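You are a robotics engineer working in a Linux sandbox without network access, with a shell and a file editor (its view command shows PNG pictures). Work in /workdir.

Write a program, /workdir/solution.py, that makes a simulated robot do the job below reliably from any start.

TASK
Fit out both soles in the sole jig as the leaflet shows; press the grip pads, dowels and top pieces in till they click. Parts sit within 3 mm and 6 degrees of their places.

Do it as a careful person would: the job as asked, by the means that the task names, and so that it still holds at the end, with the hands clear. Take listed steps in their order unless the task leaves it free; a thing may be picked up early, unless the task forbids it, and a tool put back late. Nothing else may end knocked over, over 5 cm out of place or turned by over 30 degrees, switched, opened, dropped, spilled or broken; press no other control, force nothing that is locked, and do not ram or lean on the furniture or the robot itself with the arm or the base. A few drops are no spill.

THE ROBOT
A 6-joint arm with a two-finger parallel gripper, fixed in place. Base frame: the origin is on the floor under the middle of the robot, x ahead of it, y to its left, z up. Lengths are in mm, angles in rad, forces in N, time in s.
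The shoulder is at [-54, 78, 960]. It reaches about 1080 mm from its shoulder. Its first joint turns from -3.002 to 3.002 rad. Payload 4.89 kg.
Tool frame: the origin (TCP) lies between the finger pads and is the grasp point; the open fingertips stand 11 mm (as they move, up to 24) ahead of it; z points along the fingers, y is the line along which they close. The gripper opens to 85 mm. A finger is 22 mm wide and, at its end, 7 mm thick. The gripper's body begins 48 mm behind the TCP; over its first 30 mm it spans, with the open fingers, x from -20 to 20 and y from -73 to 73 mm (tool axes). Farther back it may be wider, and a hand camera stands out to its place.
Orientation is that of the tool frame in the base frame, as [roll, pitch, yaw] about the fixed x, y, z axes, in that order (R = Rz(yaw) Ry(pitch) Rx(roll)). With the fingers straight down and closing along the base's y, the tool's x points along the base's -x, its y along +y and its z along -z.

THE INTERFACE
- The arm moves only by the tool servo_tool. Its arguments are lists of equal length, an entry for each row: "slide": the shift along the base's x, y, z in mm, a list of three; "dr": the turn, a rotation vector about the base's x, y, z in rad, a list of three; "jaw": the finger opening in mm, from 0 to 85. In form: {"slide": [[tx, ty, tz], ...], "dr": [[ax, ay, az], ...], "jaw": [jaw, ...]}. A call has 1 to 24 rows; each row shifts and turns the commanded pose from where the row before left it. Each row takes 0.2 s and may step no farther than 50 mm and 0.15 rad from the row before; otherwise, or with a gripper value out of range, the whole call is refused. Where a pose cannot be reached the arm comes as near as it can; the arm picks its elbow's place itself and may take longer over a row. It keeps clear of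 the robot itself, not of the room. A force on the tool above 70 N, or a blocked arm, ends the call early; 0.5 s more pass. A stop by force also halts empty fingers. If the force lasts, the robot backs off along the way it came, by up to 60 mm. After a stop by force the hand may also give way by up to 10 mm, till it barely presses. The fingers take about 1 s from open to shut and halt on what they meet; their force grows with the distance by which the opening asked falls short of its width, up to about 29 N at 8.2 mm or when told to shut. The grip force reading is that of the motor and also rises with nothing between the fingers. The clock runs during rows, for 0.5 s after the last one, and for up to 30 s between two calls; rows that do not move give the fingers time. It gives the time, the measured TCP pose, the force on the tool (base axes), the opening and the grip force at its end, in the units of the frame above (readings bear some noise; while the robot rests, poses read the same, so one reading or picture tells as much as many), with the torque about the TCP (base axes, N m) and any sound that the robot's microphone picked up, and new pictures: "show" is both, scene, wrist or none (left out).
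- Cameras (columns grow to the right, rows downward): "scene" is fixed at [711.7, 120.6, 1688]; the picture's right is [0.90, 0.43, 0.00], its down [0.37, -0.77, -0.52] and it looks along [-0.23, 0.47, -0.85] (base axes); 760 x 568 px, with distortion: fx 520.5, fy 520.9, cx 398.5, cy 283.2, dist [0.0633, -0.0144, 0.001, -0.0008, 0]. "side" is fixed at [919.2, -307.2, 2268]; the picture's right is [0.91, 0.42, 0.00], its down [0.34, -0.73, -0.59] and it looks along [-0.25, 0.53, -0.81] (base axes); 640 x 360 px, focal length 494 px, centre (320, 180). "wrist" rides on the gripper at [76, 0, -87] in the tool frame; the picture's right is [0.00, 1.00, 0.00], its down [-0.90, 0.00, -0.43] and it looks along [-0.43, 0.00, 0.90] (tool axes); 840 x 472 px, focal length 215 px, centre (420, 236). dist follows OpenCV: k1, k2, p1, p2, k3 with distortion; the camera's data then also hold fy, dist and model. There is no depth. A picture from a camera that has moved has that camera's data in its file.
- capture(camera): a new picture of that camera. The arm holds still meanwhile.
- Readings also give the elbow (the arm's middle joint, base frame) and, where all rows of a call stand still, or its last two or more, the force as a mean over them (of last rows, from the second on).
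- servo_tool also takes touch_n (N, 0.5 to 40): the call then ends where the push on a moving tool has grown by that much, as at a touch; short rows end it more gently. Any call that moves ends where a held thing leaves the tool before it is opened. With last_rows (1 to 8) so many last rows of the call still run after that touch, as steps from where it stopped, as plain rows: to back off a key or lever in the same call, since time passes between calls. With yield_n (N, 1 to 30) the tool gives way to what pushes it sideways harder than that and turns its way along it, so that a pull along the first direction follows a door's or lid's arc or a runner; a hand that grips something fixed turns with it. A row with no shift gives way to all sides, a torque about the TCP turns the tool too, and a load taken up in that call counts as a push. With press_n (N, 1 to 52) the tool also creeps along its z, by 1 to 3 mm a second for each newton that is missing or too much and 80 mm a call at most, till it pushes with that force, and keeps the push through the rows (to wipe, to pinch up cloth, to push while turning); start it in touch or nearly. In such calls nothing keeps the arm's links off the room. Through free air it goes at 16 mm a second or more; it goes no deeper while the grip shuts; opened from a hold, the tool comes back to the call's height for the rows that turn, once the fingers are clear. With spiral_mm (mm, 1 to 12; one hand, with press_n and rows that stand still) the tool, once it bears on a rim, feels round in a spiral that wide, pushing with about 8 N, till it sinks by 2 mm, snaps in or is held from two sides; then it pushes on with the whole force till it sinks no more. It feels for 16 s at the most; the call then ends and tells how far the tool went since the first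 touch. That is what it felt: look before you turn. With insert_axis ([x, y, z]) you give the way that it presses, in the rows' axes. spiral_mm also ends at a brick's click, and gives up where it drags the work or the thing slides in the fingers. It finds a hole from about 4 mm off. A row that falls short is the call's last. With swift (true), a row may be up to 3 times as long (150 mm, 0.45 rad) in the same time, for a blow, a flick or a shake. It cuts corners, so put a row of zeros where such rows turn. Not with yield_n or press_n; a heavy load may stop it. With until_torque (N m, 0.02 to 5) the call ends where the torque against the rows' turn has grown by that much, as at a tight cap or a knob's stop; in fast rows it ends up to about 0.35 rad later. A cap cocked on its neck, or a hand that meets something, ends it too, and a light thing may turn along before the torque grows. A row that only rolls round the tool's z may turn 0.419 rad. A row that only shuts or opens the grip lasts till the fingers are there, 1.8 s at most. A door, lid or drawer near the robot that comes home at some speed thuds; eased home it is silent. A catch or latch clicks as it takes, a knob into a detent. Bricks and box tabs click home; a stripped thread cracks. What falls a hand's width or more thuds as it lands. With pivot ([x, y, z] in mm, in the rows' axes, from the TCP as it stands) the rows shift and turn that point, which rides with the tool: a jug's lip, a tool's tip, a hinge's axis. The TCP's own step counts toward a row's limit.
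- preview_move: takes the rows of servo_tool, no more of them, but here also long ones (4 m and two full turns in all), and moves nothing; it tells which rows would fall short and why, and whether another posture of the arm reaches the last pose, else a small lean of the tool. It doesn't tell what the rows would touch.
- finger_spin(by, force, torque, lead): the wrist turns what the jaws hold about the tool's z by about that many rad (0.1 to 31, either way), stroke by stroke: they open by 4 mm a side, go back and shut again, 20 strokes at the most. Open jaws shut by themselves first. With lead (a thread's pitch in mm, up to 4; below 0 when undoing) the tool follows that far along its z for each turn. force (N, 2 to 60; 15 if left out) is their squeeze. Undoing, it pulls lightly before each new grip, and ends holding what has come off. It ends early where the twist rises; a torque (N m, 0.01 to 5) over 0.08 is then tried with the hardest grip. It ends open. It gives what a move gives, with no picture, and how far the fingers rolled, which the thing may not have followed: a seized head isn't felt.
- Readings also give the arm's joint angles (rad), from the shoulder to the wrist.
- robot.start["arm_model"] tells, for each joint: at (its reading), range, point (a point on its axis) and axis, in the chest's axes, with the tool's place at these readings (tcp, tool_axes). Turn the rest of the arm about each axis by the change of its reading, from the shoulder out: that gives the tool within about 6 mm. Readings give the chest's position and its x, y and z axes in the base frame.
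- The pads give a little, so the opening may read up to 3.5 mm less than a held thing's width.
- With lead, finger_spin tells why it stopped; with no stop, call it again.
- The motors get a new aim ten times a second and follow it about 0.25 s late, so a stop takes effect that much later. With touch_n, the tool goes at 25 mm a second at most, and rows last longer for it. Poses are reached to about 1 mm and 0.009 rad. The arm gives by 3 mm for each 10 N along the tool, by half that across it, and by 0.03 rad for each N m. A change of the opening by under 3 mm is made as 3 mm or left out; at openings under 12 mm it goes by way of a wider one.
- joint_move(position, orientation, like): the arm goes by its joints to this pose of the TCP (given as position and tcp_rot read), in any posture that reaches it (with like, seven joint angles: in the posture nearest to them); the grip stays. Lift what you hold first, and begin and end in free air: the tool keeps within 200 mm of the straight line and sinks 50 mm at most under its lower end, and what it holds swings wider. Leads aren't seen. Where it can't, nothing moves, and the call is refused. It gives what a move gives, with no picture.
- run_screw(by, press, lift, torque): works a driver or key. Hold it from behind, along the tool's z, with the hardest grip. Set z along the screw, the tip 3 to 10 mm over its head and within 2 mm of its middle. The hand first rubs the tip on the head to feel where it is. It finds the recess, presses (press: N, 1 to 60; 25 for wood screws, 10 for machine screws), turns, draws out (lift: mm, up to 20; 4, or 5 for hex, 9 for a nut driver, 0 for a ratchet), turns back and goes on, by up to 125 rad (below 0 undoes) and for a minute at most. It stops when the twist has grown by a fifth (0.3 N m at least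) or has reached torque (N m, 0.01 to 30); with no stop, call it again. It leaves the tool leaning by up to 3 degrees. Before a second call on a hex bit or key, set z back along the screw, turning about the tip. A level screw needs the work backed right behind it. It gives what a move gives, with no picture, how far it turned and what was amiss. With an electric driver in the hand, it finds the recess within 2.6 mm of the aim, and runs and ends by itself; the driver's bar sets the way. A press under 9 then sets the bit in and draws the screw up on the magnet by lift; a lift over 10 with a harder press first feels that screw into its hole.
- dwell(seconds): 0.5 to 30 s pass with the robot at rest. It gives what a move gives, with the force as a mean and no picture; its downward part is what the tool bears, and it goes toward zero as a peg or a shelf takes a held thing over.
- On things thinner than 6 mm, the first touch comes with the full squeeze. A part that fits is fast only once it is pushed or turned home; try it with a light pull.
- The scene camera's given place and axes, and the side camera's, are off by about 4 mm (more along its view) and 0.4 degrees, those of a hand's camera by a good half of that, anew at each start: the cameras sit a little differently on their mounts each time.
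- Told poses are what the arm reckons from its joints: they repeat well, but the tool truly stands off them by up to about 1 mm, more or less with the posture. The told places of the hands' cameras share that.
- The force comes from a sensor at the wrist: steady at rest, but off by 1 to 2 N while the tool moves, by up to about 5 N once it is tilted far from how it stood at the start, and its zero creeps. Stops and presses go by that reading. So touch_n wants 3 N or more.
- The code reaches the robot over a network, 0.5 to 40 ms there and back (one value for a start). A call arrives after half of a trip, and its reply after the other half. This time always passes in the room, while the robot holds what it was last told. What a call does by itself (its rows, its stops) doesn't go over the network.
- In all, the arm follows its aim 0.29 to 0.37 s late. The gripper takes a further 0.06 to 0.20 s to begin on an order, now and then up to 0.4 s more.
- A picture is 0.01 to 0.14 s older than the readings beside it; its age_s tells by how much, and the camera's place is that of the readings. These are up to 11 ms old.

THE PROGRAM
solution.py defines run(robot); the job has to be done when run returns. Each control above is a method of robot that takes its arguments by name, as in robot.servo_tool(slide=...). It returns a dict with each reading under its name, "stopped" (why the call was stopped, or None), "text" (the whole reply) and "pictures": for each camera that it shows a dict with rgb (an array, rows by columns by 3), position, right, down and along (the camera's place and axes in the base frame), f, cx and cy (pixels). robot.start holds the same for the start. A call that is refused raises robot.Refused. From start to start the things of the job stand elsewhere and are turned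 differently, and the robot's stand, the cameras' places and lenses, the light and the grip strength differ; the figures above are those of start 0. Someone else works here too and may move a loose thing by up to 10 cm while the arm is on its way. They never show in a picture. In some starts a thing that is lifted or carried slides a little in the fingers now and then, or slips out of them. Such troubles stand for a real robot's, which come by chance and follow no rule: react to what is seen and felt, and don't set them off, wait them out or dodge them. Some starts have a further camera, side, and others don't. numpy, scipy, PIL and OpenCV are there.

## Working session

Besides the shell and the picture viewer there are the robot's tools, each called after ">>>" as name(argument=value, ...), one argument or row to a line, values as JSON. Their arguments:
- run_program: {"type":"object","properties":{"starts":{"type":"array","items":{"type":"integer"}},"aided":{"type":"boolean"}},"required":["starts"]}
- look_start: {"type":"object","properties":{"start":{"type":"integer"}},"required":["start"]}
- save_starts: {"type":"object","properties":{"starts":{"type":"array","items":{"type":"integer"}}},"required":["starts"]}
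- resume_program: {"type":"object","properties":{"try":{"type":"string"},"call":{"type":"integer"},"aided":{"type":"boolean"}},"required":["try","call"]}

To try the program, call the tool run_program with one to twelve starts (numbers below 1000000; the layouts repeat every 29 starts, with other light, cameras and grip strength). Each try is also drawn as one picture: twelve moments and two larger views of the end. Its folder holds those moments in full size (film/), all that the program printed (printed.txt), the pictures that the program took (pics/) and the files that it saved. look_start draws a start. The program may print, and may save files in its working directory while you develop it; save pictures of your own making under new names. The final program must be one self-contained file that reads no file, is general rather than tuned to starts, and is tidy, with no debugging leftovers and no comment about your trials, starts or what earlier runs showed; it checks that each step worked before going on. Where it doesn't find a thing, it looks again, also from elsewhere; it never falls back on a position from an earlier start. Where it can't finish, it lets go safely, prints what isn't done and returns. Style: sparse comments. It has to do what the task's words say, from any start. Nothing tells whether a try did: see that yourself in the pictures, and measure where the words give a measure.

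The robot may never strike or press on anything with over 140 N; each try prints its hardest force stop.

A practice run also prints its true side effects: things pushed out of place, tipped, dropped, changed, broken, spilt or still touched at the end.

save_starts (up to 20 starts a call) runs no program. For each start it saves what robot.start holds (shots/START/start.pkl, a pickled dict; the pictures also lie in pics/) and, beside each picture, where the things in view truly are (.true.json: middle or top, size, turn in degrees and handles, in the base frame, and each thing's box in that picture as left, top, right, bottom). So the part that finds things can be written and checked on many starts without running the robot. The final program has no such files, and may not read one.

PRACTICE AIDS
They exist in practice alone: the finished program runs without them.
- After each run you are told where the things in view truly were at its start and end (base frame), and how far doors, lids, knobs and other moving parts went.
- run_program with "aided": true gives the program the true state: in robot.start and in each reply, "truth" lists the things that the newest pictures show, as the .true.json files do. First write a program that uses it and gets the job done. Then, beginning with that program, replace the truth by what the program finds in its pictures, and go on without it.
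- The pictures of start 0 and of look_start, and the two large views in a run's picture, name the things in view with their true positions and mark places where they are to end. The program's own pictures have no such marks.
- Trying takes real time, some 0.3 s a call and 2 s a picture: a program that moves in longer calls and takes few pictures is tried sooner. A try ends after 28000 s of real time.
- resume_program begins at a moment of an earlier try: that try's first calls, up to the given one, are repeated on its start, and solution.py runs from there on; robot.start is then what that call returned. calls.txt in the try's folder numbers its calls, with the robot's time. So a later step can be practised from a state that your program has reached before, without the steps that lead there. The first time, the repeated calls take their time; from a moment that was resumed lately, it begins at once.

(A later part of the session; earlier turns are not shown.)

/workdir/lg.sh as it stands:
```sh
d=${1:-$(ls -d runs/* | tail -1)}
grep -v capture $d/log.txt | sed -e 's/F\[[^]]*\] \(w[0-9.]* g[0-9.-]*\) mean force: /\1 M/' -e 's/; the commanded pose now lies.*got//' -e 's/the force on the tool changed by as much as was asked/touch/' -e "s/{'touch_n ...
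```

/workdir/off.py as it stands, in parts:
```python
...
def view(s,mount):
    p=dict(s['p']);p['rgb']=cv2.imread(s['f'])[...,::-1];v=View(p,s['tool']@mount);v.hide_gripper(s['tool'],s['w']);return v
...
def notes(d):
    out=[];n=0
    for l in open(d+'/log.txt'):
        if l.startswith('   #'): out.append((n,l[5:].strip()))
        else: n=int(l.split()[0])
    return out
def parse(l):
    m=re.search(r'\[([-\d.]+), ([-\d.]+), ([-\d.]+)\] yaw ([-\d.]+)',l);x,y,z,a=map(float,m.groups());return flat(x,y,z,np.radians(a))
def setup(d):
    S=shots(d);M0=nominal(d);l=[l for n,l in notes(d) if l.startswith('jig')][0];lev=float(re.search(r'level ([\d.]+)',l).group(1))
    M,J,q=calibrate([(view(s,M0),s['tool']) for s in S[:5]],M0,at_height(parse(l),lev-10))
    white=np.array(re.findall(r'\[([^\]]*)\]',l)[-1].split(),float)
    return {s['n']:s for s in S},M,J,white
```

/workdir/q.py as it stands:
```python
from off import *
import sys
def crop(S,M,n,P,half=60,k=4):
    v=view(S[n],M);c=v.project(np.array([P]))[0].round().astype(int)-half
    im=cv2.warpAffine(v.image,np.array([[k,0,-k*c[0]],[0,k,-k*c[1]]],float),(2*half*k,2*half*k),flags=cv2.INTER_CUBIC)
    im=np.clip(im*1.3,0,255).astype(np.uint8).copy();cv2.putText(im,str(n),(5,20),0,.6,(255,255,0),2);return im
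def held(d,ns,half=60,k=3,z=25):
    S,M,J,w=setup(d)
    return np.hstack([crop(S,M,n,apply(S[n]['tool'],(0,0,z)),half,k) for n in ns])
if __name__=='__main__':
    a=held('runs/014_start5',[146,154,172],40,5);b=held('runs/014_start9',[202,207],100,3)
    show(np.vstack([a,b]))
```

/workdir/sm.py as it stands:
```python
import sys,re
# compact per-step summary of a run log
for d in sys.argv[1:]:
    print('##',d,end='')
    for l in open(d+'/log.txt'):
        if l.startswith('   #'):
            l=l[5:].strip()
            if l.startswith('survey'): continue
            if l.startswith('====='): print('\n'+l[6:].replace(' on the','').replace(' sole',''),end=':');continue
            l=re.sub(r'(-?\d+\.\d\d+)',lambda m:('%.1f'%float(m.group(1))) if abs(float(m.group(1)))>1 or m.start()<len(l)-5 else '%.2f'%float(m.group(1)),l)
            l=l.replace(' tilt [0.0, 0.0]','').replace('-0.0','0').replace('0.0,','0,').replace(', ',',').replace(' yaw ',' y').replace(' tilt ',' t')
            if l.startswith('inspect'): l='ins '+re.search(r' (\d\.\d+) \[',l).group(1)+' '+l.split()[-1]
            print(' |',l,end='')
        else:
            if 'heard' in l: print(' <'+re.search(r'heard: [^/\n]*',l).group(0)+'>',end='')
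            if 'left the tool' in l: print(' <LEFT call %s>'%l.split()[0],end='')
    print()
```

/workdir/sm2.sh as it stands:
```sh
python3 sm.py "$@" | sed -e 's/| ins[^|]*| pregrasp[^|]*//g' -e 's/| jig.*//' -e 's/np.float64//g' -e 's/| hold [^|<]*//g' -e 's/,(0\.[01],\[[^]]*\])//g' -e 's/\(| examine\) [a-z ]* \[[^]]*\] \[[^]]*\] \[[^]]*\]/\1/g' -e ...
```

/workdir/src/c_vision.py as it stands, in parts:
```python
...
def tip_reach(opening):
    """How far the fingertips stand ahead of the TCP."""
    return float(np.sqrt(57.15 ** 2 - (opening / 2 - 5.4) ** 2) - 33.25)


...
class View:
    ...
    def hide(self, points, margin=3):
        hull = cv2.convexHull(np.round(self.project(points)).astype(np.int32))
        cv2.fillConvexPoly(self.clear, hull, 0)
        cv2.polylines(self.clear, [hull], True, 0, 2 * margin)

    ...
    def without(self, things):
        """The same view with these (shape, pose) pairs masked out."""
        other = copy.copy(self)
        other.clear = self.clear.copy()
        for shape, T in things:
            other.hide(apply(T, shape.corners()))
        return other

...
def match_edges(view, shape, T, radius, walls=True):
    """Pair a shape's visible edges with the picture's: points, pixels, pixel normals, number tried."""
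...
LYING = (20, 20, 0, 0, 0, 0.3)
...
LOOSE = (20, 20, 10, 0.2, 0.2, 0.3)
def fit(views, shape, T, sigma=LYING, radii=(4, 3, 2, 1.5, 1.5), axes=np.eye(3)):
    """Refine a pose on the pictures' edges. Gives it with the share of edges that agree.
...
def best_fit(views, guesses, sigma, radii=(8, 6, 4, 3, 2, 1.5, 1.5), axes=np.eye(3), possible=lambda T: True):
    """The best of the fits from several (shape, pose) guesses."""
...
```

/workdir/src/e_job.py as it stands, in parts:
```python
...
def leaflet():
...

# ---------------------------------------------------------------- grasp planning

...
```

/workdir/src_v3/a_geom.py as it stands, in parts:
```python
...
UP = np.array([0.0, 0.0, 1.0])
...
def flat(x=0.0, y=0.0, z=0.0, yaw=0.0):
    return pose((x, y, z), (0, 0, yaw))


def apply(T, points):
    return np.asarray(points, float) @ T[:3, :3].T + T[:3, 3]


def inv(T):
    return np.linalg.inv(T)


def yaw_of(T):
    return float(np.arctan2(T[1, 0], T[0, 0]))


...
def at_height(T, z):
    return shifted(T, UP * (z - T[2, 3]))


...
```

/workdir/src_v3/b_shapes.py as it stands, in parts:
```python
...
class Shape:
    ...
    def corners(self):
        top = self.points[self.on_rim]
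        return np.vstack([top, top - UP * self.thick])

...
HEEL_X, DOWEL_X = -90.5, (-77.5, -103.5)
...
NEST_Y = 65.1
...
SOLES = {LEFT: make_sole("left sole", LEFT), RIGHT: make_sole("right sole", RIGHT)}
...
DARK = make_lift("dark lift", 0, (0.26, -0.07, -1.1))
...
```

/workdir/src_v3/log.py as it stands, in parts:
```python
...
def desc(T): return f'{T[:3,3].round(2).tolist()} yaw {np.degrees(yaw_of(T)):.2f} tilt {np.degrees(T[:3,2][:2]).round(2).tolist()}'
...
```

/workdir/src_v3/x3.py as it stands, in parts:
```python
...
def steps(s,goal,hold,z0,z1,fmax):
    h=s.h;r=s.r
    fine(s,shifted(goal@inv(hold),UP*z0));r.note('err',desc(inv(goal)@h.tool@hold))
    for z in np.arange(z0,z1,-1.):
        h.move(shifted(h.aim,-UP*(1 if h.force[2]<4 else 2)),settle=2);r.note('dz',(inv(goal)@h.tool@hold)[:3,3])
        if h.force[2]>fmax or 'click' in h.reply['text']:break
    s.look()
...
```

>>> run_program(
  starts=[57,62],
  aided=true,
)

```text
start 57: the program ran to its end; ended at 888 s after 630 calls; force stops 0; side effects: none; picture: runs/036_start57/film.png
truly, at the start (base frame, mm): left sole middle [197.0, 801.0, 767.0], turned 45.0 degrees; dark heel lift middle [595.0, 458.0, 763.0], turned 46.0 degrees; pale heel lift middle [472.0, 462.0, 763.0], turned 46.0 degrees; tan heel lift middle [652.0, 517.0, 763.0], turned 46.0 degrees; right sole middle [114.0, 885.0, 767.0], turned 45.0 degrees; dark heel lift middle [585.0, 581.0, 763.0], turned 46.0 degrees; pale heel lift middle [662.0, 394.0, 763.0], turned 46.0 degrees; tan heel lift middle [539.0, 398.0, 763.0], turned 46.0 degrees; heel dowel middle [691.0, 453.0, 763.0], turned -44.0 degrees; heel dowel middle [718.0, 481.0, 763.0], turned -44.0 degrees; rubber top piece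 middle [605.0, 335.0, 764.0], turned 46.0 degrees; grip pad middle [666.0, 619.0, 760.0], turned -44.0 degrees; heel dowel middle [719.0, 427.0, 763.0], turned -44.0 degrees; heel dowel middle [745.0, 455.0, 763.0], turned -44.0 degrees; rubber top piece middle [528.0, 521.0, 764.0], turned 46.0 degrees; grip pad middle [753.0, 537.0, 760.0], turned -44.0 degrees
truly, at the end (base frame, mm): left sole middle [361.0, 744.0, 767.0], turned 45.0 degrees; dark heel lift middle [390.0, 587.0, 775.0], turned 45.0 degrees; pale heel lift middle [299.0, 678.0, 781.0], turned 46.0 degrees; tan heel lift middle [390.0, 587.0, 787.0], turned 45.0 degrees; right sole middle [454.0, 650.0, 767.0], turned 45.0 degrees; dark heel lift middle [299.0, 678.0, 775.0], turned 46.0 degrees; pale heel lift middle [390.0, 587.0, 781.0], turned 46.0 degrees; tan heel lift middle [299.0, 678.0, 787.0], turned 46.0 degrees; rubber top piece middle [390.0, 587.0, 795.0], turned 45.0 degrees; grip pad middle [399.0, 784.0, 772.0], turned 45.0 degrees; rubber top piece middle [298.0, 679.0, 795.0], turned 45.0 degrees; grip pad middle [494.0, 689.0, 772.0], turned 46.0 degrees; leaflet middle [632.0, 923.0, 873.0], turned -45.0 degrees; heel parts board middle [624.0, 489.0, 750.0], turned -44.0 degrees; sole rest middle [154.0, 841.0, 751.0], turned -45.0 degrees
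dowel on the right sole: stopped in row 12: the held thing left the tool; trying again
dark lift on the left sole: stopped in row 7: the held thing left the tool; trying again
dark lift on the left sole: stopped in row 8: the held thing left the tool; trying again
dark lift on the left sole: it is not on its seat; trying again
dark lift on the left sole: it is not on its seat; trying again
dark lift on the left sole: it is not on its seat; trying again
dark lift on the left sole: it is not on its seat; trying again
dark lift on the left sole: it lies askew in the fingers; trying again

start 62: the program ran to its end; ended at 437 s after 315 calls; force stops 0; side effects: none; picture: runs/036_start62/film.png
truly, at the start (base frame, mm): left sole middle [204.0, 802.0, 767.0], turned 42.0 degrees; dark heel lift middle [541.0, 319.0, 763.0], turned 47.0 degrees; pale heel lift middle [418.0, 323.0, 763.0], turned 47.0 degrees; tan heel lift middle [597.0, 379.0, 763.0], turned 47.0 degrees; right sole middle [125.0, 889.0, 767.0], turned 42.0 degrees; dark heel lift middle [530.0, 442.0, 763.0], turned 47.0 degrees; pale heel lift middle [608.0, 256.0, 763.0], turned 47.0 degrees; tan heel lift middle [484.0, 259.0, 763.0], turned 47.0 degrees; heel dowel middle [637.0, 315.0, 763.0], turned -43.0 degrees; heel dowel middle [663.0, 342.0, 763.0], turned -43.0 degrees; rubber top piece middle [551.0, 196.0, 764.0], turned 47.0 degrees; grip pad middle [611.0, 481.0, 760.0], turned -43.0 degrees; heel dowel middle [665.0, 288.0, 763.0], turned -43.0 degrees; heel dowel middle [691.0, 316.0, 763.0], turned -43.0 degrees; rubber top piece middle [474.0, 382.0, 764.0], turned 47.0 degrees; grip pad middle [698.0, 398.0, 760.0], turned -43.0 degrees
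truly, at the end (base frame, mm): left sole middle [325.0, 638.0, 767.0], turned 45.0 degrees; dark heel lift middle [354.0, 482.0, 775.0], turned 45.0 degrees; pale heel lift middle [261.0, 573.0, 781.0], turned 45.0 degrees; tan heel lift middle [354.0, 482.0, 787.0], turned 45.0 degrees; right sole middle [419.0, 545.0, 767.0], turned 45.0 degrees; dark heel lift middle [261.0, 574.0, 775.0], turned 45.0 degrees; pale heel lift middle [354.0, 482.0, 781.0], turned 45.0 degrees; tan heel lift middle [261.0, 574.0, 787.0], turned 44.0 degrees; rubber top piece middle [261.0, 574.0, 795.0], turned 44.0 degrees; grip pad middle [459.0, 583.0, 772.0], turned 44.0 degrees; rubber top piece middle [354.0, 482.0, 795.0], turned 45.0 degrees; grip pad middle [364.0, 678.0, 772.0], turned 44.0 degrees; leaflet middle [493.0, 871.0, 873.0], turned -47.0 degrees; heel parts board middle [570.0, 350.0, 750.0], turned -43.0 degrees
```

```bash
cd /workdir; sh sm2.sh runs/036_start57 | grep -E "^dowel right|^dark lift left" | cut -c1-3800
```

```text
dowel right: <LEFT call 151> | !! stopped in row 12: the held thing left the tool | plugged 0.4 | hunt [(0.6,[-48,-124]),(0.4,[-50,-131]),(0.2,[-47,-117]),(0.2,[-50,-138]),(0,[-85,-307]),(0,[30,-127]),(0,[-95,-191])] | examine y125.8 t[-32.9,46.9] 1 in jig [ -43.5 -110 -10. ] TRUE [-46,-124,-10] t90 | plan ((0.8),'[-21.6,0,4.3] y-180 t[41.9,0]',8,16,'fit') | held [-0.3,1.4,-0.3] y0 0.95 | loose [0,1.4,0.1] y0 t[7.3,0] 0.96 | err [0.1,-0.1,10.4] | err [-0.3,0.1,5.3] <heard: snap > | err [-0.2,0.3,-3] | plugged 1.2 TRUE [-78,-65,17] t2
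dowel right: | held [0.6,0.2,0] y0 1 | loose [0.6,0.2,0] y0 t[0.1,0] 1 | err [0.4,-0.5,10.9] | err [-0.2,0.1,5.4] <heard: snap> | err [2.1,-0.1,-4.3] | plugged 1.1 TRUE [-104,-65,17] t3
dark lift left: <LEFT call 215> | !! stopped in row 7: the held thing left the tool | check 0 [0.3,0.2,-5.3] y0.1 0.69 | hunt [(0.4,[-3,-135]),(0.3,[-57,-307])] | examine y47.5 t[8.7,-10.3] 0.9 in jig [ -1.1 -139.1 -8.8] TRUE [-1,-138,-12] t15 | plan ((1.4),'[0,0.1,12.9] y90',64,16,'fit') <LEFT call 248> | !! stopped in row 8: the held thing left the tool | check 0 [0.3,0,-5.4] y0.1 0.73 | hunt [(0.5,[-56,11])] | examine y54.9 t[-0.5,0.1] 0.9 in jig [-55 8.9 -8.2] TRUE [-55,9,-11] t0 | plan ((1),'[0,0,12.3] y90',64,16,'fit') | held [0.5,-0.1,0] y0.3 0.92 | loose [0.5,-0.1,0.1] y0.1 t[0.4,0.2] 0.95 | err [0.2,-0.1,24.6] | err [0.8,-0.1,21.3] | held [0,0,0] y0 0.93 | loose [0,0.1,0.1] y-0.3 t[0.4,0.1] 0.94 | err [0.2,0.3,25.3] | err [0.3,0.5,21.5] | err [0,-0.2,21.4] | held [0,0,0] y0 0.97 | loose [0.1,0.1,0.1] y-0.2 t[0.4,0.2] 0.97 | err [0.1,0.1,24.5] | err [0.4,0.5,21.4] | err [3.5,-1.2,-0.5] | check 0.8 [3.3,-1.2,0.1] y-0.3 0.86 | !! it is not on its seat | check 0.8 [3.2,-1,-0.2] y-0.4 0.87 | hunt [(0.8,[-88,63])] | examine y45 t[-0.4,-0.7] 0.9 in jig [-88.1 63.2 15.8] TRUE [-88,63,13] t0 | plan ((0.9),'[2.2,0,15.8] y-180 t[11.4,0]',57,16,'fit') | held [-0.2,0,0] y-0.1 0.88 | loose [0.5,0,-0.8] y0 t[0,0.1] 0.93 | err [0.1,-0.1,25] | err [-0.2,-0.6,22.4] | held [0,0,0] y0 0.94 | loose [0.5,0,-0.6] y0 t[0,0.2] 0.96 | err [-0.2,-0.1,24.9] | err [-0.5,-0.6,22.3] | err [-0.2,0,22.1] | held [0,0,0] y0 0.9 | loose [0.7,0,-0.8] y0.1 t[-0.2,0.2] 0.94 | err [-0.2,0.3,25.4] | err [-0.9,-0.3,22.2] | err [4.3,1.6,20.6] | err [2.5,1.4,0.2] | check 0.8 [2.7,1.8,0.1] y0.1 0.88 | !! it is not on its seat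 | check 0.8 [2.9,1.7,0] y0.3 0.87 | hunt [(0.8,[-87,65])] | examine y45.5 t[-1.2,-1.5] 0.9 in jig [-88.7 65.6 15.5] TRUE [-88,66,13] t0 | plan ((1.8),'[13.4,0,16.8] y-180 t[-22.3,0]',57,16,'fit') | held [-0.2,-0.5,0.1] y0.2 t[0,-0.1] 0.97 | loose [0,-0.5,0.1] y0.2 t[1.2,-0.7] 0.97 | err [0.5,-0.1,24.6] | err [-0.1,-0.7,22.1] | held [0,0.1,0] y-0.1 t[0,0.1] 0.94 | loose [0.2,0.1,0.1] y-0.2 t[1.4,-0.2] 0.94 | err [-0.6,-0.1,25.4] | err [-0.1,-0.1,22] | err [-0.1,0.3,21.8] | held [0,-0.1,0] y0.1 0.95 | loose [0.1,-0.1,0.1] y0.1 t[1.3,-0.7] 0.95 | err [-0.5,0.1,25.5] | err [-0.3,0.1,0.7] | check 0.8 [2.6,0.5,-0.1] y-0.4 0.79 | !! it is not on its seat | check 0.8 [2.8,0.5,-0.2] y-0.1 0.79 | hunt [(0.8,[-87,65])] | examine y44.9 t[-1.7,-0.4] 0.9 in jig [-88.5 64.5 15.7] TRUE [-88,65,13] t0 | plan ((1.7),'[0.1,0,13.3] y-90',64,16,'fit') | held [0,0.3,0] y-0.8 0.82 | loose [0.2,0,0.4] y0 t[1.2,-0.9] 0.91 | err [-0.1,0.3,24.6] | err [0.3,0.2,21.9] | held [0,0,0] y0.1 0.95 | loose [0,-0.1,0.1] y0 t[-0.1,0] 0.94 | err [-0.2,-0.3,25] | err [-0.1,-0.2,22] | err [-0.9,-0.1,22] | held [0,0,0] y0 0.95 | loose [0,0.1,-0.1] y0 t[-0.1,-0.1] 0.95 | err [0.1,0.5,24.8] | err [0.3,0.4,21.8] | err [3.8,-1.1,-0.2] | check 0.8 [4,-1,-0.1] y0 0.81 | !! it is not on its seat | check 0.8 [4.4,-1.1,0] y0.4 0.83 | hunt [(0.8,[-86,64])] | examine y45.4 t[-0.2,-0.4] 0.9 in jig [-87.1 63 15.9] TRUE [-87,63,13] t0 | plan ((1.6),'[6,0,14] y-180',57,16,'fit') | held [0.1,0.2,0] y-0.3 1 | loose [0.1,0.2,-0.1] y-0.3 t[0.1,0.1] 1 | err [0.4,0,25.2] | err [0.3,0.1,22] | held [0,0,0] y0.1 1 | loose [0.1,0,-0.1] y0 t[0.1,0] 1 | err [0.2,0.1,24.5] | err [0.4,0.3,22] | err [0.4,0.3,22] | held [0.1,0,0] y-0.1 0.97 | loose [0.1,0,-0.1] y-0.1 t[0.2,0.1] 0.97 | err [-0.1,0.2,25.2] | err [-0.3,0.3,21.8] | err [2.9,-4.8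,21] | err [2,-4,11.4] | held [-4.6,-1.4,0] y0 0.38 | loose [-0.1,-0.1,3.6] y-0.1 t[13.1,0] 0.49 | !! it lies askew in the fingers | check 0 [1.5,0,-6] y0 0.68 | hunt [(0.7,[-191,0])] | examine y45.2 t[-0.7,-0.6] 0.9 in jig [-190. -0.2 -16.8] TRUE [-190,0,-19] t0 | plan ((2.3),'[-3.1,0,17] y180 t[27.5,0]',57,16,'fit') | held [0.9,0.2,0.5] y0.1 0.87 | loose [1.1,0.3,0.2] y-0.1 t[
```

View /workdir/runs/035_start57/film.png

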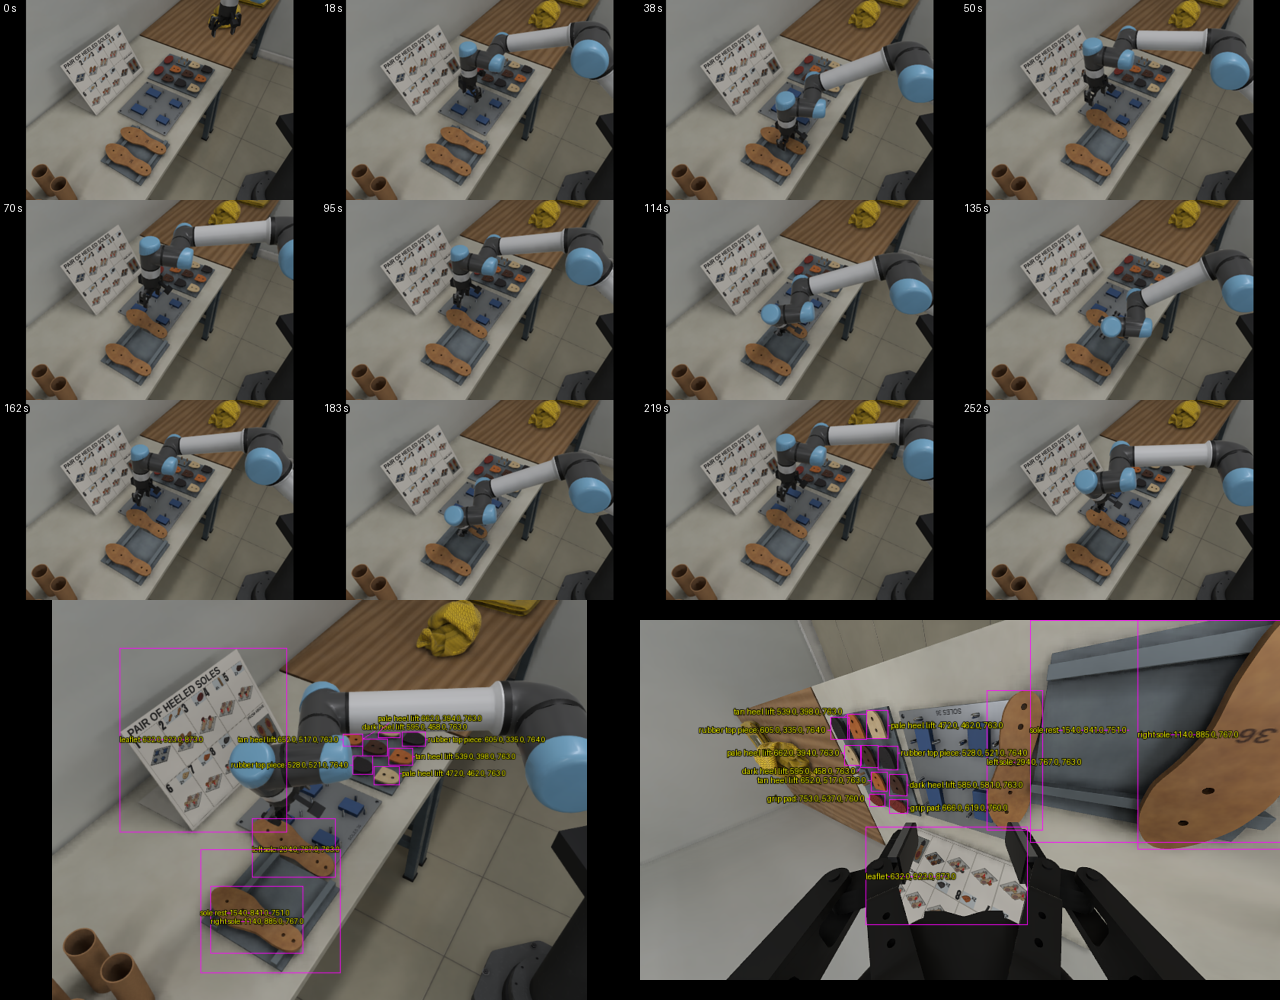

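```bash
cd /workdir; grep -n -E "=====|# sole|final" runs/036_start57/log.txt | cut -c1-120 | sed -n 7,50p; sh lg.sh runs/036_start57 | awk '/=====/{p=0} /===== dark lift on the left/{p=1} p' | sed -n 1,75p | cut -c1-170
```

```text
161:   # ===== dowel on the left sole
190:   # sole [-0.35, -0.28, 0.0] yaw 0.16 tilt [0.0, 0.0] 0.99
192:   # ===== dowel on the left sole
221:   # sole [-0.78, 0.11, 0.0] yaw 0.06 tilt [0.0, 0.0] 0.98
223:   # ===== dowel on the right sole
240:   # sole [0.05, -0.08, 0.0] yaw 0.05 tilt [0.0, 0.0] 0.99
279:   # sole [-1.68, -0.02, 0.0] yaw -0.21 tilt [0.0, 0.0] 0.99
281:   # ===== dowel on the right sole
314:   # sole [0.1, 0.17, 0.0] yaw 0.03 tilt [0.0, 0.0] 0.98
316:   # ===== dark lift on the left sole
745:   # ===== dark lift on the right sole
770:   # ===== pale lift on the left sole
798:   # ===== pale lift on the right sole
823:   # ===== tan lift on the left sole
848:   # ===== tan lift on the right sole
878:   # ===== top piece on the left sole
908:   # sole [-0.24, -0.2, 0.0] yaw 0.00 tilt [0.0, 0.0] 0.97
911:   # ===== top piece on the right sole
938:   # sole [0.4, -0.14, 0.0] yaw 0.22 tilt [0.0, 0.0] 0.97
943:   # sole [0.17, 0.35, 0.0] yaw 0.00 tilt [0.0, 0.0] 0.98
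944:   # final [-0.74, -0.45, 0.0] yaw 0.26 tilt [0.0, 0.0]
947:   # sole [-0.23, 0.09, 0.0] yaw -0.08 tilt [0.0, 0.0] 0.96
948:   # final [-0.69, 0.17, 0.0] yaw 0.21 tilt [0.0, 0.0]
   # ===== dark lift on the left sole
208 t299.1 7r [205.5, 2.9, 0.1] j73.0  -> [639.3, 636.1, 849.7] w73.5 g0.0 M[0.7, 0.45, 0.07]
   # inspect dark lift 0.88 [584.53, 580.4, 766.29] yaw 46.39 tilt [0.0, 0.0] 0.98
210 t301.0 5r [-50.6, -51.4, -30.4] j73.0  -> [589.0, 585.1, 819.9] w73.5 g0.0 M[0.95, 0.31, 0.0]
   # pregrasp [0.25, -0.2, 0.0] yaw -0.02 tilt [0.0, 0.0] 1.0
212 t303.3 8r [0.0, 0.0, -39.6] j73.0 T5} -> [589.1, 585.2, 780.9] F[0.5, 0.0, 0.0] w73.5 g0.1 
213 t304.2 1r [0.0, 0.0, 0.0] j73.0  -> [589.0, 585.2, 780.8] w73.5 g0.1 M[0.65, -0.07, 0.15]
214 t305.9 2r [0.0, 0.0, 0.0] j0.0  -> [589.0, 585.2, 781.0] w56.7 g31.3 M[0.63, -0.07, 0.28]
   # hold [-0.55  0.1  -0.69]
215 t307.9 10r [-286.2, 97.9, 42.0] j0.0  -> [368.8, 659.9, 823.2] F[0.8, 0.3, -0.1] w7.2 g1.0 stopped in row 7: the held thing left the tool; the commanded pose is now t
   # TROUBLE stopped in row 7: the held thing left the tool
216 t309.4 2r [0.0, 0.0, 0.0] j15.2  -> [368.9, 659.9, 823.2] w15.6 g0.0 M[0.96, 0.42, -0.1]
217 t310.3 1r [-0.2, 0.0, 25.0] j15.2  -> [369.1, 660.2, 848.2] F[0.7, 0.1, -0.5] w15.6 g0.0 
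218 t312.0 5r [-16.5, 74.2, 2.1] j15.2  -> [352.0, 734.2, 850.1] w15.6 g0.0 M[0.47, 0.6, -0.23]
   # check -0.0 [0.3, 0.25, -5.27] yaw 0.07 tilt [0.0, 0.0] 0.69
220 t314.1 7r [8.2, -81.7, 110.2] j85.0  -> [360.4, 652.7, 960.6] w84.9 g0.1 M[0.97, -0.23, -0.63]
   # hunt [(0.44, [-3.0, -135.0]), (0.29, [-57.0, -307.0]), (0.14, [-24.0, -280.0]), (0.12, [79.0, 144.0]), (0.11, [81.0, -141.0]), (0.06, [-289.0, 77.0])]
222 t316.9 10r [184.8, -3.7, -95.3] j85.0  -> [545.8, 649.1, 864.7] w84.9 g0.1 M[0.87, 0.73, -0.26]
224 t318.4 4r [-57.2, 7.0, 0.6] j85.0  -> [488.2, 656.0, 865.0] w85.2 g0.1 M[0.54, -0.12, -0.17]
226 t320.1 5r [64.1, -63.5, 0.3] j85.0  -> [552.6, 592.6, 866.0] w85.2 g0.0 M[0.75, 0.11, -0.2]
   # examine dark lift [0.65, 0.15, 0.72] [505.57 598.72 755.16] [505.56, 598.53, 753.54] yaw 47.51 tilt [8.65, -10.26] 0.92 in jig [  -1.12 -139.06   -8.75] TRUE [-1.0, 
228 preview every row is in reach
229 preview every row is in reach
230 preview every row is in reach
231 preview every row is in reach
232 preview every row is in reach
233 preview every row is in reach
234 preview every row is in reach
235 preview every row is in reach
236 preview every row is in reach
237 preview every row is in reach
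238 preview every row is in reach
239 preview every row is in reach
240 preview every row is in reach
241 preview every row is in reach
242 preview every row is in reach
   # plan (np.float64(1.41), '[0.04, 0.13, 12.9] yaw 90.00 tilt [-0.0, -0.0]', 64, 16, 'fit')
243 t326.6 16r [-46.3, 2.5, -46.3] j80.0  -> [506.0, 594.6, 819.5] w80.1 g0.0 M[0.4, 0.18, -0.34]
244 t327.7 2r [0.3, 0.4, 0.2] j80.0  -> [506.2, 595.6, 819.5] F[0.2, -0.2, -0.7] w80.1 g0.1 
245 t330.6 11r [1.1, 1.2, -53.4] j80.0 T5} -> [506.8, 596.4, 765.8] F[0.2, -0.2, 0.2] w80.1 g0.0 
246 t331.4 1r [0.0, 0.0, 0.0] j80.0  -> [506.8, 596.4, 765.8] w80.1 g0.0 M[0.19, -0.15, 0.05]
247 t333.3 2r [0.0, 0.0, 0.0] j0.0  -> [506.9, 596.4, 766.0] w63.9 g31.6 M[0.28, -0.15, 0.16]
   # hold [ 0.4  -0.32  0.19]
248 t335.4 10r [-209.3, 82.2, 55.0] j0.0  -> [298.3, 678.1, 844.0] F[0.4, 0.3, 0.2] w24.9 g1.4 stopped in row 8: the held thing left the tool; the commanded pose is now t
   # TROUBLE stopped in row 8: the held thing left the tool
249 t337.1 2r [0.0, 0.0, 0.0] j32.9  -> [298.4, 678.0, 843.7] w33.3 g0.0 M[0.55, 0.09, 0.01]
250 t338.0 1r [0.1, -0.1, 25.0] j32.9  -> [297.9, 677.8, 868.2] F[0.8, 0.4, -0.2] w33.3 g0.1 
251 t341.7 15r [54.7, 56.6, -17.9] j32.9  -> [353.9, 734.4, 850.4] w33.3 g0.1 M[0.47, 0.27, -0.08]
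   # check -0.0 [0.34, -0.04, -5.39] yaw 0.08 tilt [0.0, 0.0] 0.73
253 t344.0 8r [-65.3, -64.1, 109.9] j85.0  -> [288.2, 670.5, 960.7] w85.2 g0.2 M[0.48, 0.19, -0.16]
   # hunt [(0.47, [-56.0, 11.0]), (0.13, [43.0, 212.0]), (0.12, [42.0, -74.0]), (0.09, [-32.0, -24.0]), (0.07, [-9.0, 16.0]), (0.07, [-327.0, 87.0])]
255 t346.4 8r [116.8, 42.8, -95.4] j85.0  -> [405.3, 712.8, 865.3] w85.2 g0.0 M[0.51, 0.44, -0.13]
257 t347.9 4r [-56.9, 7.6, -0.0] j85.0  -> [348.5, 720.7, 865.0] w85.2 g0.1 M[0.32, -0.05, -0.24]
259 t349.7 5r [63.6, -64.0, 0.3] j85.0  -> [411.5, 656.7, 866.1] w85.2 g0.0 M[0.68, 0.12, 0.07]
   # examine dark lift [0.74, 0.32, 0.77] [363.88 665.08 752.79] [362.75, 664.99, 754.12] yaw 54.93 tilt [-0.47, 0.05] 0.9 in jig [-55.05   8.94  -8.17] TRUE [-55.0, 9.0,
   # plan (np.float64(1.03), '[0.02, -0.0, 12.34] yaw 90.00 tilt [0.0, -0.0]', 64, 16, 'fit')
261 t354.7 14r [-49.0, 8.2, -48.4] j80.0  -> [362.9, 664.7, 817.2] w80.4 g0.1 M[0.47, 0.41, -0.23]
262 t357.6 11r [0.1, 0.2, -50.7] j80.0 T5} -> [363.2, 665.2, 766.8] F[0.4, 0.2, -0.1] w80.4 g0.1 
263 t358.5 1r [0.0, 0.0, 0.0] j80.0  -> [363.2, 665.2, 766.7] w80.4 g0.0 M[0.39, 0.13, 0.1]
264 t360.7 2r [0.0, 0.0, 0.0] j0.0  -> [363.2, 665.1, 766.9] w63.9 g31.8 M[0.37, 0.14, 0.22]
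   # hold [-0.4   0.38 -0.44]
265 t362.6 6r [-64.4, 13.3, 54.2] j0.0  -> [298.6, 678.1, 821.0] w63.9 g31.5 M[0.32, 0.21, -0.3]
   # held [0.49, -0.15, -0.0] yaw 0.31 tilt [-0.0, -0.0] 0.92
   # loose [0.54, -0.09, 0.07] yaw 0.07 tilt [0.37, 0.16] 0.95
267 t363.7 2r [-0.3, 0.1, -4.9] j0.0  -> [298.5, 678.3, 815.7] F[0.3, 0.0, 0.3] w63.9 g31.1 
   # err [0.17, -0.08, 24.63] yaw -0.12 tilt [0.18, 0.12]
268 t365.6 21r [0.0, 0.0, -30.0] j0.0 T5} -> [299.0, 678.7, 812.3] F[0.5, 0.0, 0.6] w63.9 g31.7 stopped in row 7: touch
269 t366.5 1r [0.0, 0.0, 0.0] j0.0  -> [298.9, 678.7, 812.4] w63.9 g30.9 M[0.4, -0.02, 0.43]
   # err [0.82, -0.09, 21.33] yaw -0.12 tilt [-0.16, 0.18]
270 t368.0 4r [-0.6, -0.5, 8.7] j0.0  -> [297.3, 677.8, 820.8] w63.9 g31.5 M[0.32, 0.24, -0.33]
   # held [-0.01, 0.01, 0.0] yaw -0.03 tilt [0.0, 0.0] 0.93
   # loose [0.04, 0.1, 0.1] yaw -0.31 tilt [0.44, 0.12] 0.94
272 t369.1 2r [1.0, 0.4, -4.7] j0.0  -> [298.3, 678.6, 816.4] F[0.4, -0.2, -0.2] w63.9 g31.9 
   # err [0.2, 0.32, 25.33] yaw 0.14 tilt [0.35, 0.01]
273 t370.9 21r [0.0, 0.0, -30.0] j0.0 T5} -> [298.3, 678.7, 812.6] F[0.3, -0.4, 1.1] w63.9 g31.5 stopped in row 6: touch
```

```bash
cd /workdir; cat > k1.py <<'EOF'
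from q import *
d='runs/036_start57';S,M,J,w=setup(d)
nest=at_height(J@flat(0,NEST_Y),J[2,3]+10)
N=notes(d)
for n,l in N:
    if l.startswith('check') and 170<n<560:
        v=view(S[n],M).without([(DARK,nest@flat(HEEL_X,0,6))])
        T,q=best_fit([v],[(SOLES[1],nest@flat(x)) for x in (0,3,6)],LOOSE)
        print(n,l[:60],'| sole',desc(inv(nest)@T),round(q,2))
EOF
python3 k1.py; sh sm2.sh runs/036_start57 | grep -E "^dark lift left" | cut -c3700-5000
```

```text
219 check -0.0 [0.3, 0.25, -5.27] yaw 0.07 tilt [0.0, 0.0] 0.69 | sole [-0.9, -0.42, -0.77] yaw 0.14 tilt [-0.47, -0.0] 0.64
252 check -0.0 [0.34, -0.04, -5.39] yaw 0.08 tilt [0.0, 0.0] 0.7 | sole [-0.07, -0.64, -0.14] yaw 0.15 tilt [0.13, -0.13] 0.62
289 check 0.85 [3.29, -1.18, 0.11] yaw -0.28 tilt [0.0, 0.0] 0.8 | sole [1.82, -0.84, -0.14] yaw 0.20 tilt [-0.16, -0.25] 0.74
293 check 0.79 [3.2, -1.03, -0.22] yaw -0.39 tilt [0.0, 0.0] 0.8 | sole [1.5, -0.88, -0.62] yaw 0.05 tilt [-0.46, -0.45] 0.77
330 check 0.85 [2.68, 1.83, 0.13] yaw 0.05 tilt [0.0, 0.0] 0.88 | sole [1.15, -0.11, -0.17] yaw -0.30 tilt [-0.06, -0.38] 0.75
334 check 0.85 [2.92, 1.69, 0.03] yaw 0.35 tilt [0.0, 0.0] 0.87 | sole [1.28, -0.19, -0.32] yaw -0.30 tilt [-0.26, -0.04] 0.75
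372 check 0.85 [2.64, 0.5, -0.13] yaw -0.37 tilt [0.0, 0.0] 0.79 | sole [1.1, -0.48, -0.29] yaw -0.14 tilt [-0.17, -0.29] 0.74
376 check 0.84 [2.8, 0.47, -0.21] yaw -0.10 tilt [0.0, 0.0] 0.79 | sole [1.1, -0.51, -0.32] yaw -0.17 tilt [-0.32, -0.54] 0.72
412 check 0.81 [4.02, -1.03, -0.13] yaw -0.03 tilt [0.0, 0.0] 0. | sole [2.4, -0.72, -0.52] yaw 0.22 tilt [-0.17, -0.16] 0.75
416 check 0.83 [4.37, -1.15, 0.03] yaw 0.41 tilt [0.0, 0.0] 0.83 | sole [2.28, -0.71, -0.52] yaw 0.25 tilt [-0.47, -0.2] 0.77
461 check -0.0 [1.54, 0.01, -6.05] yaw 0.04 tilt [0.0, 0.0] 0.68 | sole [0.44, -0.9, -0.72] yaw -0.13 tilt [-0.56, -0.34] 0.75
498 check 0.83 [0.74, -0.91, -0.34] yaw 0.42 tilt [0.0, 0.0] 0.8 | sole [-0.35, -0.79, -0.64] yaw 0.12 tilt [-0.22, -0.11] 0.74
514 check 0.84 [0.45, -0.32, -0.04] yaw -0.14 tilt [0.0, 0.0] 0. | sole [6.43, 9.66, -6.56] yaw -4.95 tilt [-8.11, 4.76] 0.61
533 check 0.91 [0.02, -0.37, -0.27] yaw 0.05 tilt [0.0, 0.0] 0.9 | sole [-0.72, -0.52, -0.55] yaw -0.01 tilt [-0.2, -0.16] 0.72
549 check 0.91 [-0.29, -0.45, 0.03] yaw 0.57 tilt [0.0, 0.0] 0.8 | sole [8.47, 13.47, -12.21] yaw -4.86 tilt [-8.26, 2.19] 0.58
-3.1,0,17] y180 t[27.5,0]',57,16,'fit') | held [0.9,0.2,0.5] y0.1 0.87 | loose [1.1,0.3,0.2] y-0.1 t[0.5,-0.1] 0.94 | err [0.2,-0.4,24.5] | err [0.7,0.1,21.4] | held [-0.2,0,-0.1] y-0.2 t[0,-0.1] 0.9 | loose [0.1,0,-0.2] y-0.2 t[-0.6,-0.1] 0.9 | err [0.5,0.1,25] | err [0.2,-0.1,21.5] | err [0.5,0.1,21.4] | held [-0.1,0,0] y0 0.86 | loose [0.2,0,-0.1] y0.1 t[-0.8,0.1] 0.88 | err [-0.5,0.1,25.4] | err [-0.2,0.5,21.4] | err [1.2,-0.4,-0.6] | check 0.8 [0.7,-0.9,-0.3] y0.4 0.86
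```

```bash
cd /workdir; cat > k2.py <<'EOF'
from q import *
import sys
d=sys.argv[1];S,M,J,w=setup(d);lo,hi=int(sys.argv[2]),int(sys.argv[3])
rec=pk(d+'/rec.pkl')[0];last=None
for n,(name,k,r) in enumerate(rec,1):
    h=r.get('heard')
    if h and lo<=n<=hi: print(n,'heard',h)
    if name=='capture' and lo<=n<=hi:
        o=[]
        for t in r.get('truth') or []:
            p=apply(inv(J),t['centre'])
            if 20<p[1]<110 and -130<p[0]<20: o.append(f"{t['name'][:9]} {p.round(1).tolist()} t{t.get('tilt')}")
        if o!=last: print(n,*o,sep=' | ')
        last=o
EOF
python3 k2.py runs/036_start57 100 500 | cut -c1-260
```

```text
103 | left sole [1.0, 66.0, 4.7] t0
117 heard snap
123 | left sole [-0.4, 66.0, 4.7] t0 | heel dowe [-77.5, 63.9, 16.7] t2
137 heard snap
143 | left sole [-0.4, 66.0, 4.7] t0 | heel dowe [-103.6, 64.6, 16.7] t1 | heel dowe [-78.2, 64.6, 16.7] t1
178 heard snap
201 heard snap
266 | left sole [2.4, 66.0, 4.7] t0 | dark heel [-90.9, 64.6, 42.7] t1 | heel dowe [-100.8, 64.6, 16.7] t1 | heel dowe [-75.4, 64.6, 16.7] t1
271 | left sole [2.4, 66.0, 4.7] t0 | dark heel [-92.3, 64.6, 42.7] t0 | heel dowe [-100.8, 64.6, 16.7] t1 | heel dowe [-75.4, 64.6, 16.7] t2
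278 | left sole [2.4, 66.0, 4.7] t0 | dark heel [-91.6, 63.9, 42.7] t1 | heel dowe [-100.8, 64.6, 16.7] t1 | heel dowe [-75.4, 64.6, 16.7] t3
289 | left sole [1.7, 65.3, 4.7] t0 | dark heel [-88.1, 63.2, 12.7] t0 | heel dowe [-100.8, 63.2, 16.7] t6 | heel dowe [-75.4, 63.2, 17.7] t7
307 | left sole [2.4, 66.0, 4.7] t0 | dark heel [-91.6, 63.9, 42.7] t1 | heel dowe [-101.5, 63.9, 16.7] t5 | heel dowe [-75.4, 63.2, 17.7] t5
312 | left sole [2.4, 66.0, 4.7] t0 | dark heel [-90.9, 64.6, 42.7] t1 | heel dowe [-101.5, 63.9, 16.7] t5 | heel dowe [-74.6, 63.9, 16.7] t6
319 | left sole [2.4, 66.0, 4.7] t0 | dark heel [-90.9, 63.2, 42.7] t1 | heel dowe [-101.5, 63.9, 16.7] t5 | heel dowe [-74.6, 63.9, 16.7] t6
330 | left sole [1.0, 66.0, 4.7] t0 | dark heel [-88.1, 66.1, 12.7] t0 | heel dowe [-101.5, 65.3, 16.7] t4 | heel dowe [-75.4, 66.0, 16.7] t4
348 | left sole [1.0, 66.0, 4.7] t0 | dark heel [-91.6, 63.9, 42.7] t2 | heel dowe [-101.5, 65.3, 16.7] t3 | heel dowe [-76.1, 65.3, 17.7] t3
356 | left sole [1.0, 66.0, 4.7] t0 | dark heel [-90.9, 64.6, 42.7] t2 | heel dowe [-101.5, 65.3, 16.7] t3 | heel dowe [-76.1, 65.3, 16.7] t3
365 | left sole [1.0, 66.0, 4.7] t0 | dark heel [-90.9, 63.2, 42.7] t2 | heel dowe [-101.5, 65.3, 16.7] t3 | heel dowe [-76.1, 65.3, 16.7] t4
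372 | left sole [1.0, 66.0, 4.7] t0 | dark heel [-88.1, 64.6, 12.7] t0 | heel dowe [-101.5, 65.3, 16.7] t3 | heel dowe [-75.4, 64.6, 16.7] t4
390 | left sole [2.4, 66.0, 4.7] t0 | dark heel [-90.9, 63.2, 42.7] t2 | heel dowe [-100.8, 64.6, 16.7] t3 | heel dowe [-75.4, 64.6, 16.7] t4
396 | left sole [2.4, 66.0, 4.7] t0 | dark heel [-90.9, 64.6, 42.7] t0 | heel dowe [-100.8, 64.6, 16.7] t4 | heel dowe [-75.4, 64.6, 16.7] t4
403 | left sole [1.7, 66.7, 4.7] t0 | dark heel [-90.2, 63.9, 42.7] t0 | heel dowe [-100.8, 64.6, 16.7] t3 | heel dowe [-74.6, 65.3, 16.7] t5
412 | left sole [2.4, 66.0, 4.7] t0 | dark heel [-86.7, 63.2, 12.7] t0 | heel dowe [-99.4, 63.2, 16.7] t9 | heel dowe [-73.9, 63.2, 16.7] t9
431 | left sole [2.4, 66.0, 4.7] t0 | dark heel [-90.9, 64.6, 42.7] t0 | heel dowe [-100.8, 63.2, 16.7] t6 | heel dowe [-74.6, 63.9, 16.7] t6
438 | left sole [2.4, 66.0, 4.7] t0 | dark heel [-90.9, 64.6, 42.7] t0 | heel dowe [-100.1, 63.9, 16.7] t6 | heel dowe [-74.6, 63.9, 16.7] t6
446 | left sole [2.4, 66.0, 4.7] t0 | dark heel [-91.6, 63.9, 42.7] t1 | heel dowe [-100.1, 63.9, 16.7] t6 | heel dowe [-74.6, 63.9, 16.7] t6
455 | left sole [1.0, 66.0, 4.7] t0 | dark heel [-90.9, 63.2, 47.7] t18 | heel dowe [-102.2, 63.2, 16.7] t7 | heel dowe [-76.8, 63.2, 17.7] t7
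461 | left sole [1.0, 66.0, 4.7] t0 | heel dowe [-102.2, 63.2, 16.7] t7 | heel dowe [-76.8, 63.2, 17.7] t7
475 | left sole [1.0, 66.0, 4.7] t0 | dark heel [-90.9, 64.6, 42.7] t1 | heel dowe [-102.2, 63.2, 16.7] t7 | heel dowe [-76.8, 63.2, 17.7] t7
480 | left sole [1.0, 66.0, 4.7] t0 | dark heel [-92.3, 63.2, 42.7] t0 | heel dowe [-102.2, 63.2, 16.7] t7 | heel dowe [-76.8, 63.2, 16.7] t7
488 | left sole [0.3, 65.3, 4.7] t0 | dark heel [-92.3, 63.2, 42.7] t0 | heel dowe [-102.2, 63.2, 16.7] t6 | heel dowe [-76.8, 63.2, 16.7] t7
498 | left sole [-0.4, 66.0, 4.7] t0 | dark heel [-90.2, 63.9, 12.7] t0 | heel dowe [-103.6, 63.2, 16.7] t5 | heel dowe [-77.5, 63.9, 16.7] t3
```

```bash
cd /workdir; cat > k3.py <<'EOF'
from q import *
import sys,collections
exec(open('src/e_job.py').read().split('# ---------------------------------------------------------------- grasp planning')[0])
res=collections.defaultdict(list)
for d in sys.argv[1:]:
    S,M,J,w=setup(d);steps=leaflet();N=notes(d);rec=pk(d+'/rec.pkl')[0];k=-1;soles={}
    lev=J[2,3]+10
    for i,(n,l) in enumerate(N):
        if l.startswith('====='): k+=1;st=steps[k]
        if k<0: continue
        if st.is_sole and l.startswith('check'): soles[st.side]=at_height(J@flat(0,st.side*NEST_Y)@parse(l[l.index('['):]),lev)
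        if l.startswith('sole') and float(l.split()[-1])>.7 and 'final' not in N[min(i+1,len(N)-1)][1]: soles[st.side]=soles[st.side]@parse(l)
        if l.startswith('held') and not st.is_sole:
            s=S[n];v=view(s,M)
            tips=s['tool']@flat(z=tip_reach(s['w']))
            held=flat(*(tips[:3,3]+UP*st.depth),yaw_of(J))@flat(-st.grips[0][0])
            v=v.without([(x.shape,soles[x.side]@x.seat) for x in steps[2:k]])
            v.hide(apply(held,st.shape.corners()),8)
            T,q=fit([v],SOLES[st.side],soles[st.side],LYING,(5,4,3,2,1.5))
            npts=match_edges(v,SOLES[st.side],T,1.5)[-1]
            e=inv(soles[st.side]@st.seat)@T@st.seat
            res[st.shape.name].append((e[0,3],e[1,3],np.degrees(yaw_of(e)),q,npts))
            if len(sys.argv)==2: print(n,st.name,desc(e),round(q,2),npts)
for k,a in res.items():
    a=np.array(a);print(k,len(a),'mean',a.mean(0),'sd',a.std(0),'max',abs(a[:,:3]).max(0),'minq',a[:,3].min().round(2))
EOF
python3 k3.py runs/036_start57 | head -24; python3 k3.py runs/032_start3[6-9] runs/032_start4[0-7]
```

```text
65 grip pad on the left sole [0.07, 0.07, -0.0] yaw -0.02 tilt [0.0, 0.0] 0.99 79
73 grip pad on the left sole [0.31, -0.03, 0.0] yaw -0.09 tilt [0.0, 0.0] 0.99 76
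94 grip pad on the right sole [-0.11, 0.11, -0.0] yaw 0.07 tilt [0.0, 0.0] 0.99 76
113 dowel on the left sole [0.15, 0.32, 0.0] yaw -0.02 tilt [0.0, 0.0] 0.97 102
132 dowel on the left sole [-0.46, -0.05, -0.0] yaw -0.02 tilt [0.0, 0.0] 0.89 68
173 dowel on the right sole [-0.14, -0.64, 0.0] yaw 0.07 tilt [0.0, 0.0] 0.96 186
194 dowel on the right sole [0.42, -0.2, 0.0] yaw -0.28 tilt [0.0, 0.0] 0.96 71
266 dark lift on the left sole [2.86, 0.27, -0.0] yaw -0.11 tilt [0.0, 0.0] 0.97 153
271 dark lift on the left sole [3.21, 0.47, -0.0] yaw -0.16 tilt [0.0, 0.0] 0.96 160
278 dark lift on the left sole [3.11, 0.56, -0.0] yaw -0.20 tilt [0.0, 0.0] 0.95 157
307 dark lift on the left sole [2.23, 0.64, -0.0] yaw -0.17 tilt [0.0, 0.0] 0.71 58
312 dark lift on the left sole [2.22, 0.43, -0.0] yaw -0.26 tilt [0.0, 0.0] 0.77 57
319 dark lift on the left sole [2.14, 0.45, -0.0] yaw -0.24 tilt [0.0, 0.0] 0.73 60
348 dark lift on the left sole [1.74, 1.01, -0.0] yaw -0.56 tilt [0.0, 0.0] 0.14 10
356 dark lift on the left sole [3.24, 0.62, -0.0] yaw -0.02 tilt [0.0, 0.0] 0.14 10
365 dark lift on the left sole [3.08, -0.09, 0.0] yaw 0.42 tilt [0.0, 0.0] 0.14 10
390 dark lift on the left sole [2.48, 0.27, -0.0] yaw -0.19 tilt [0.0, 0.0] 0.97 148
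396 dark lift on the left sole [1.9, 0.44, 0.0] yaw -0.22 tilt [0.0, 0.0] 0.95 151
403 dark lift on the left sole [2.34, 0.4, 0.0] yaw -0.18 tilt [0.0, 0.0] 0.97 151
431 dark lift on the left sole [2.57, 0.37, -0.0] yaw -0.10 tilt [0.0, 0.0] 0.2 14
438 dark lift on the left sole [2.7, 0.31, -0.0] yaw 0.11 tilt [0.0, 0.0] 0.18 14
446 dark lift on the left sole [2.77, 0.36, 0.0] yaw -0.12 tilt [0.0, 0.0] 0.21 16
455 dark lift on the left sole [1.24, 0.84, -0.0] yaw -0.53 tilt [0.0, 0.0] 0.17 12
475 dark lift on the left sole [1.03, 0.17, -0.0] yaw -0.31 tilt [0.0, 0.0] 0.64 55
grip pad 27 mean [ 0.19  0.04  0.05  0.98 75.19] sd [0.24 0.2  0.09 0.01 2.88] max [0.7  0.49 0.36] minq 0.96
dowel 48 mean [ 0.06 -0.1  -0.04  0.95 82.6 ] sd [ 0.25  0.28  0.18  0.03 15.08] max [0.58 0.89 0.48] minq 0.89
dark lift 24 mean [-0.19 -0.07  0.16  0.22 24.96] sd [ 0.35  0.71  0.37  0.23 38.23] max [1.19 2.73 1.59] minq 0.08
pale lift 24 mean [ 2.24  0.13 -0.06  0.05  9.  ] sd [3.   3.52 1.73 0.08 3.24] max [5.31 5.31 2.88] minq 0.0
tan lift 24 mean [ 2.39  0.66 -0.22  0.05  9.17] sd [2.05 3.29 1.64 0.08 3.89] max [5.48 7.11 3.45] minq 0.0
top piece 27 mean [ 2.76  0.76 -0.36  0.1  11.11] sd [ 2.17  3.79  1.83  0.17 11.02] max [5.45 6.87 3.34] minq 0.0
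```

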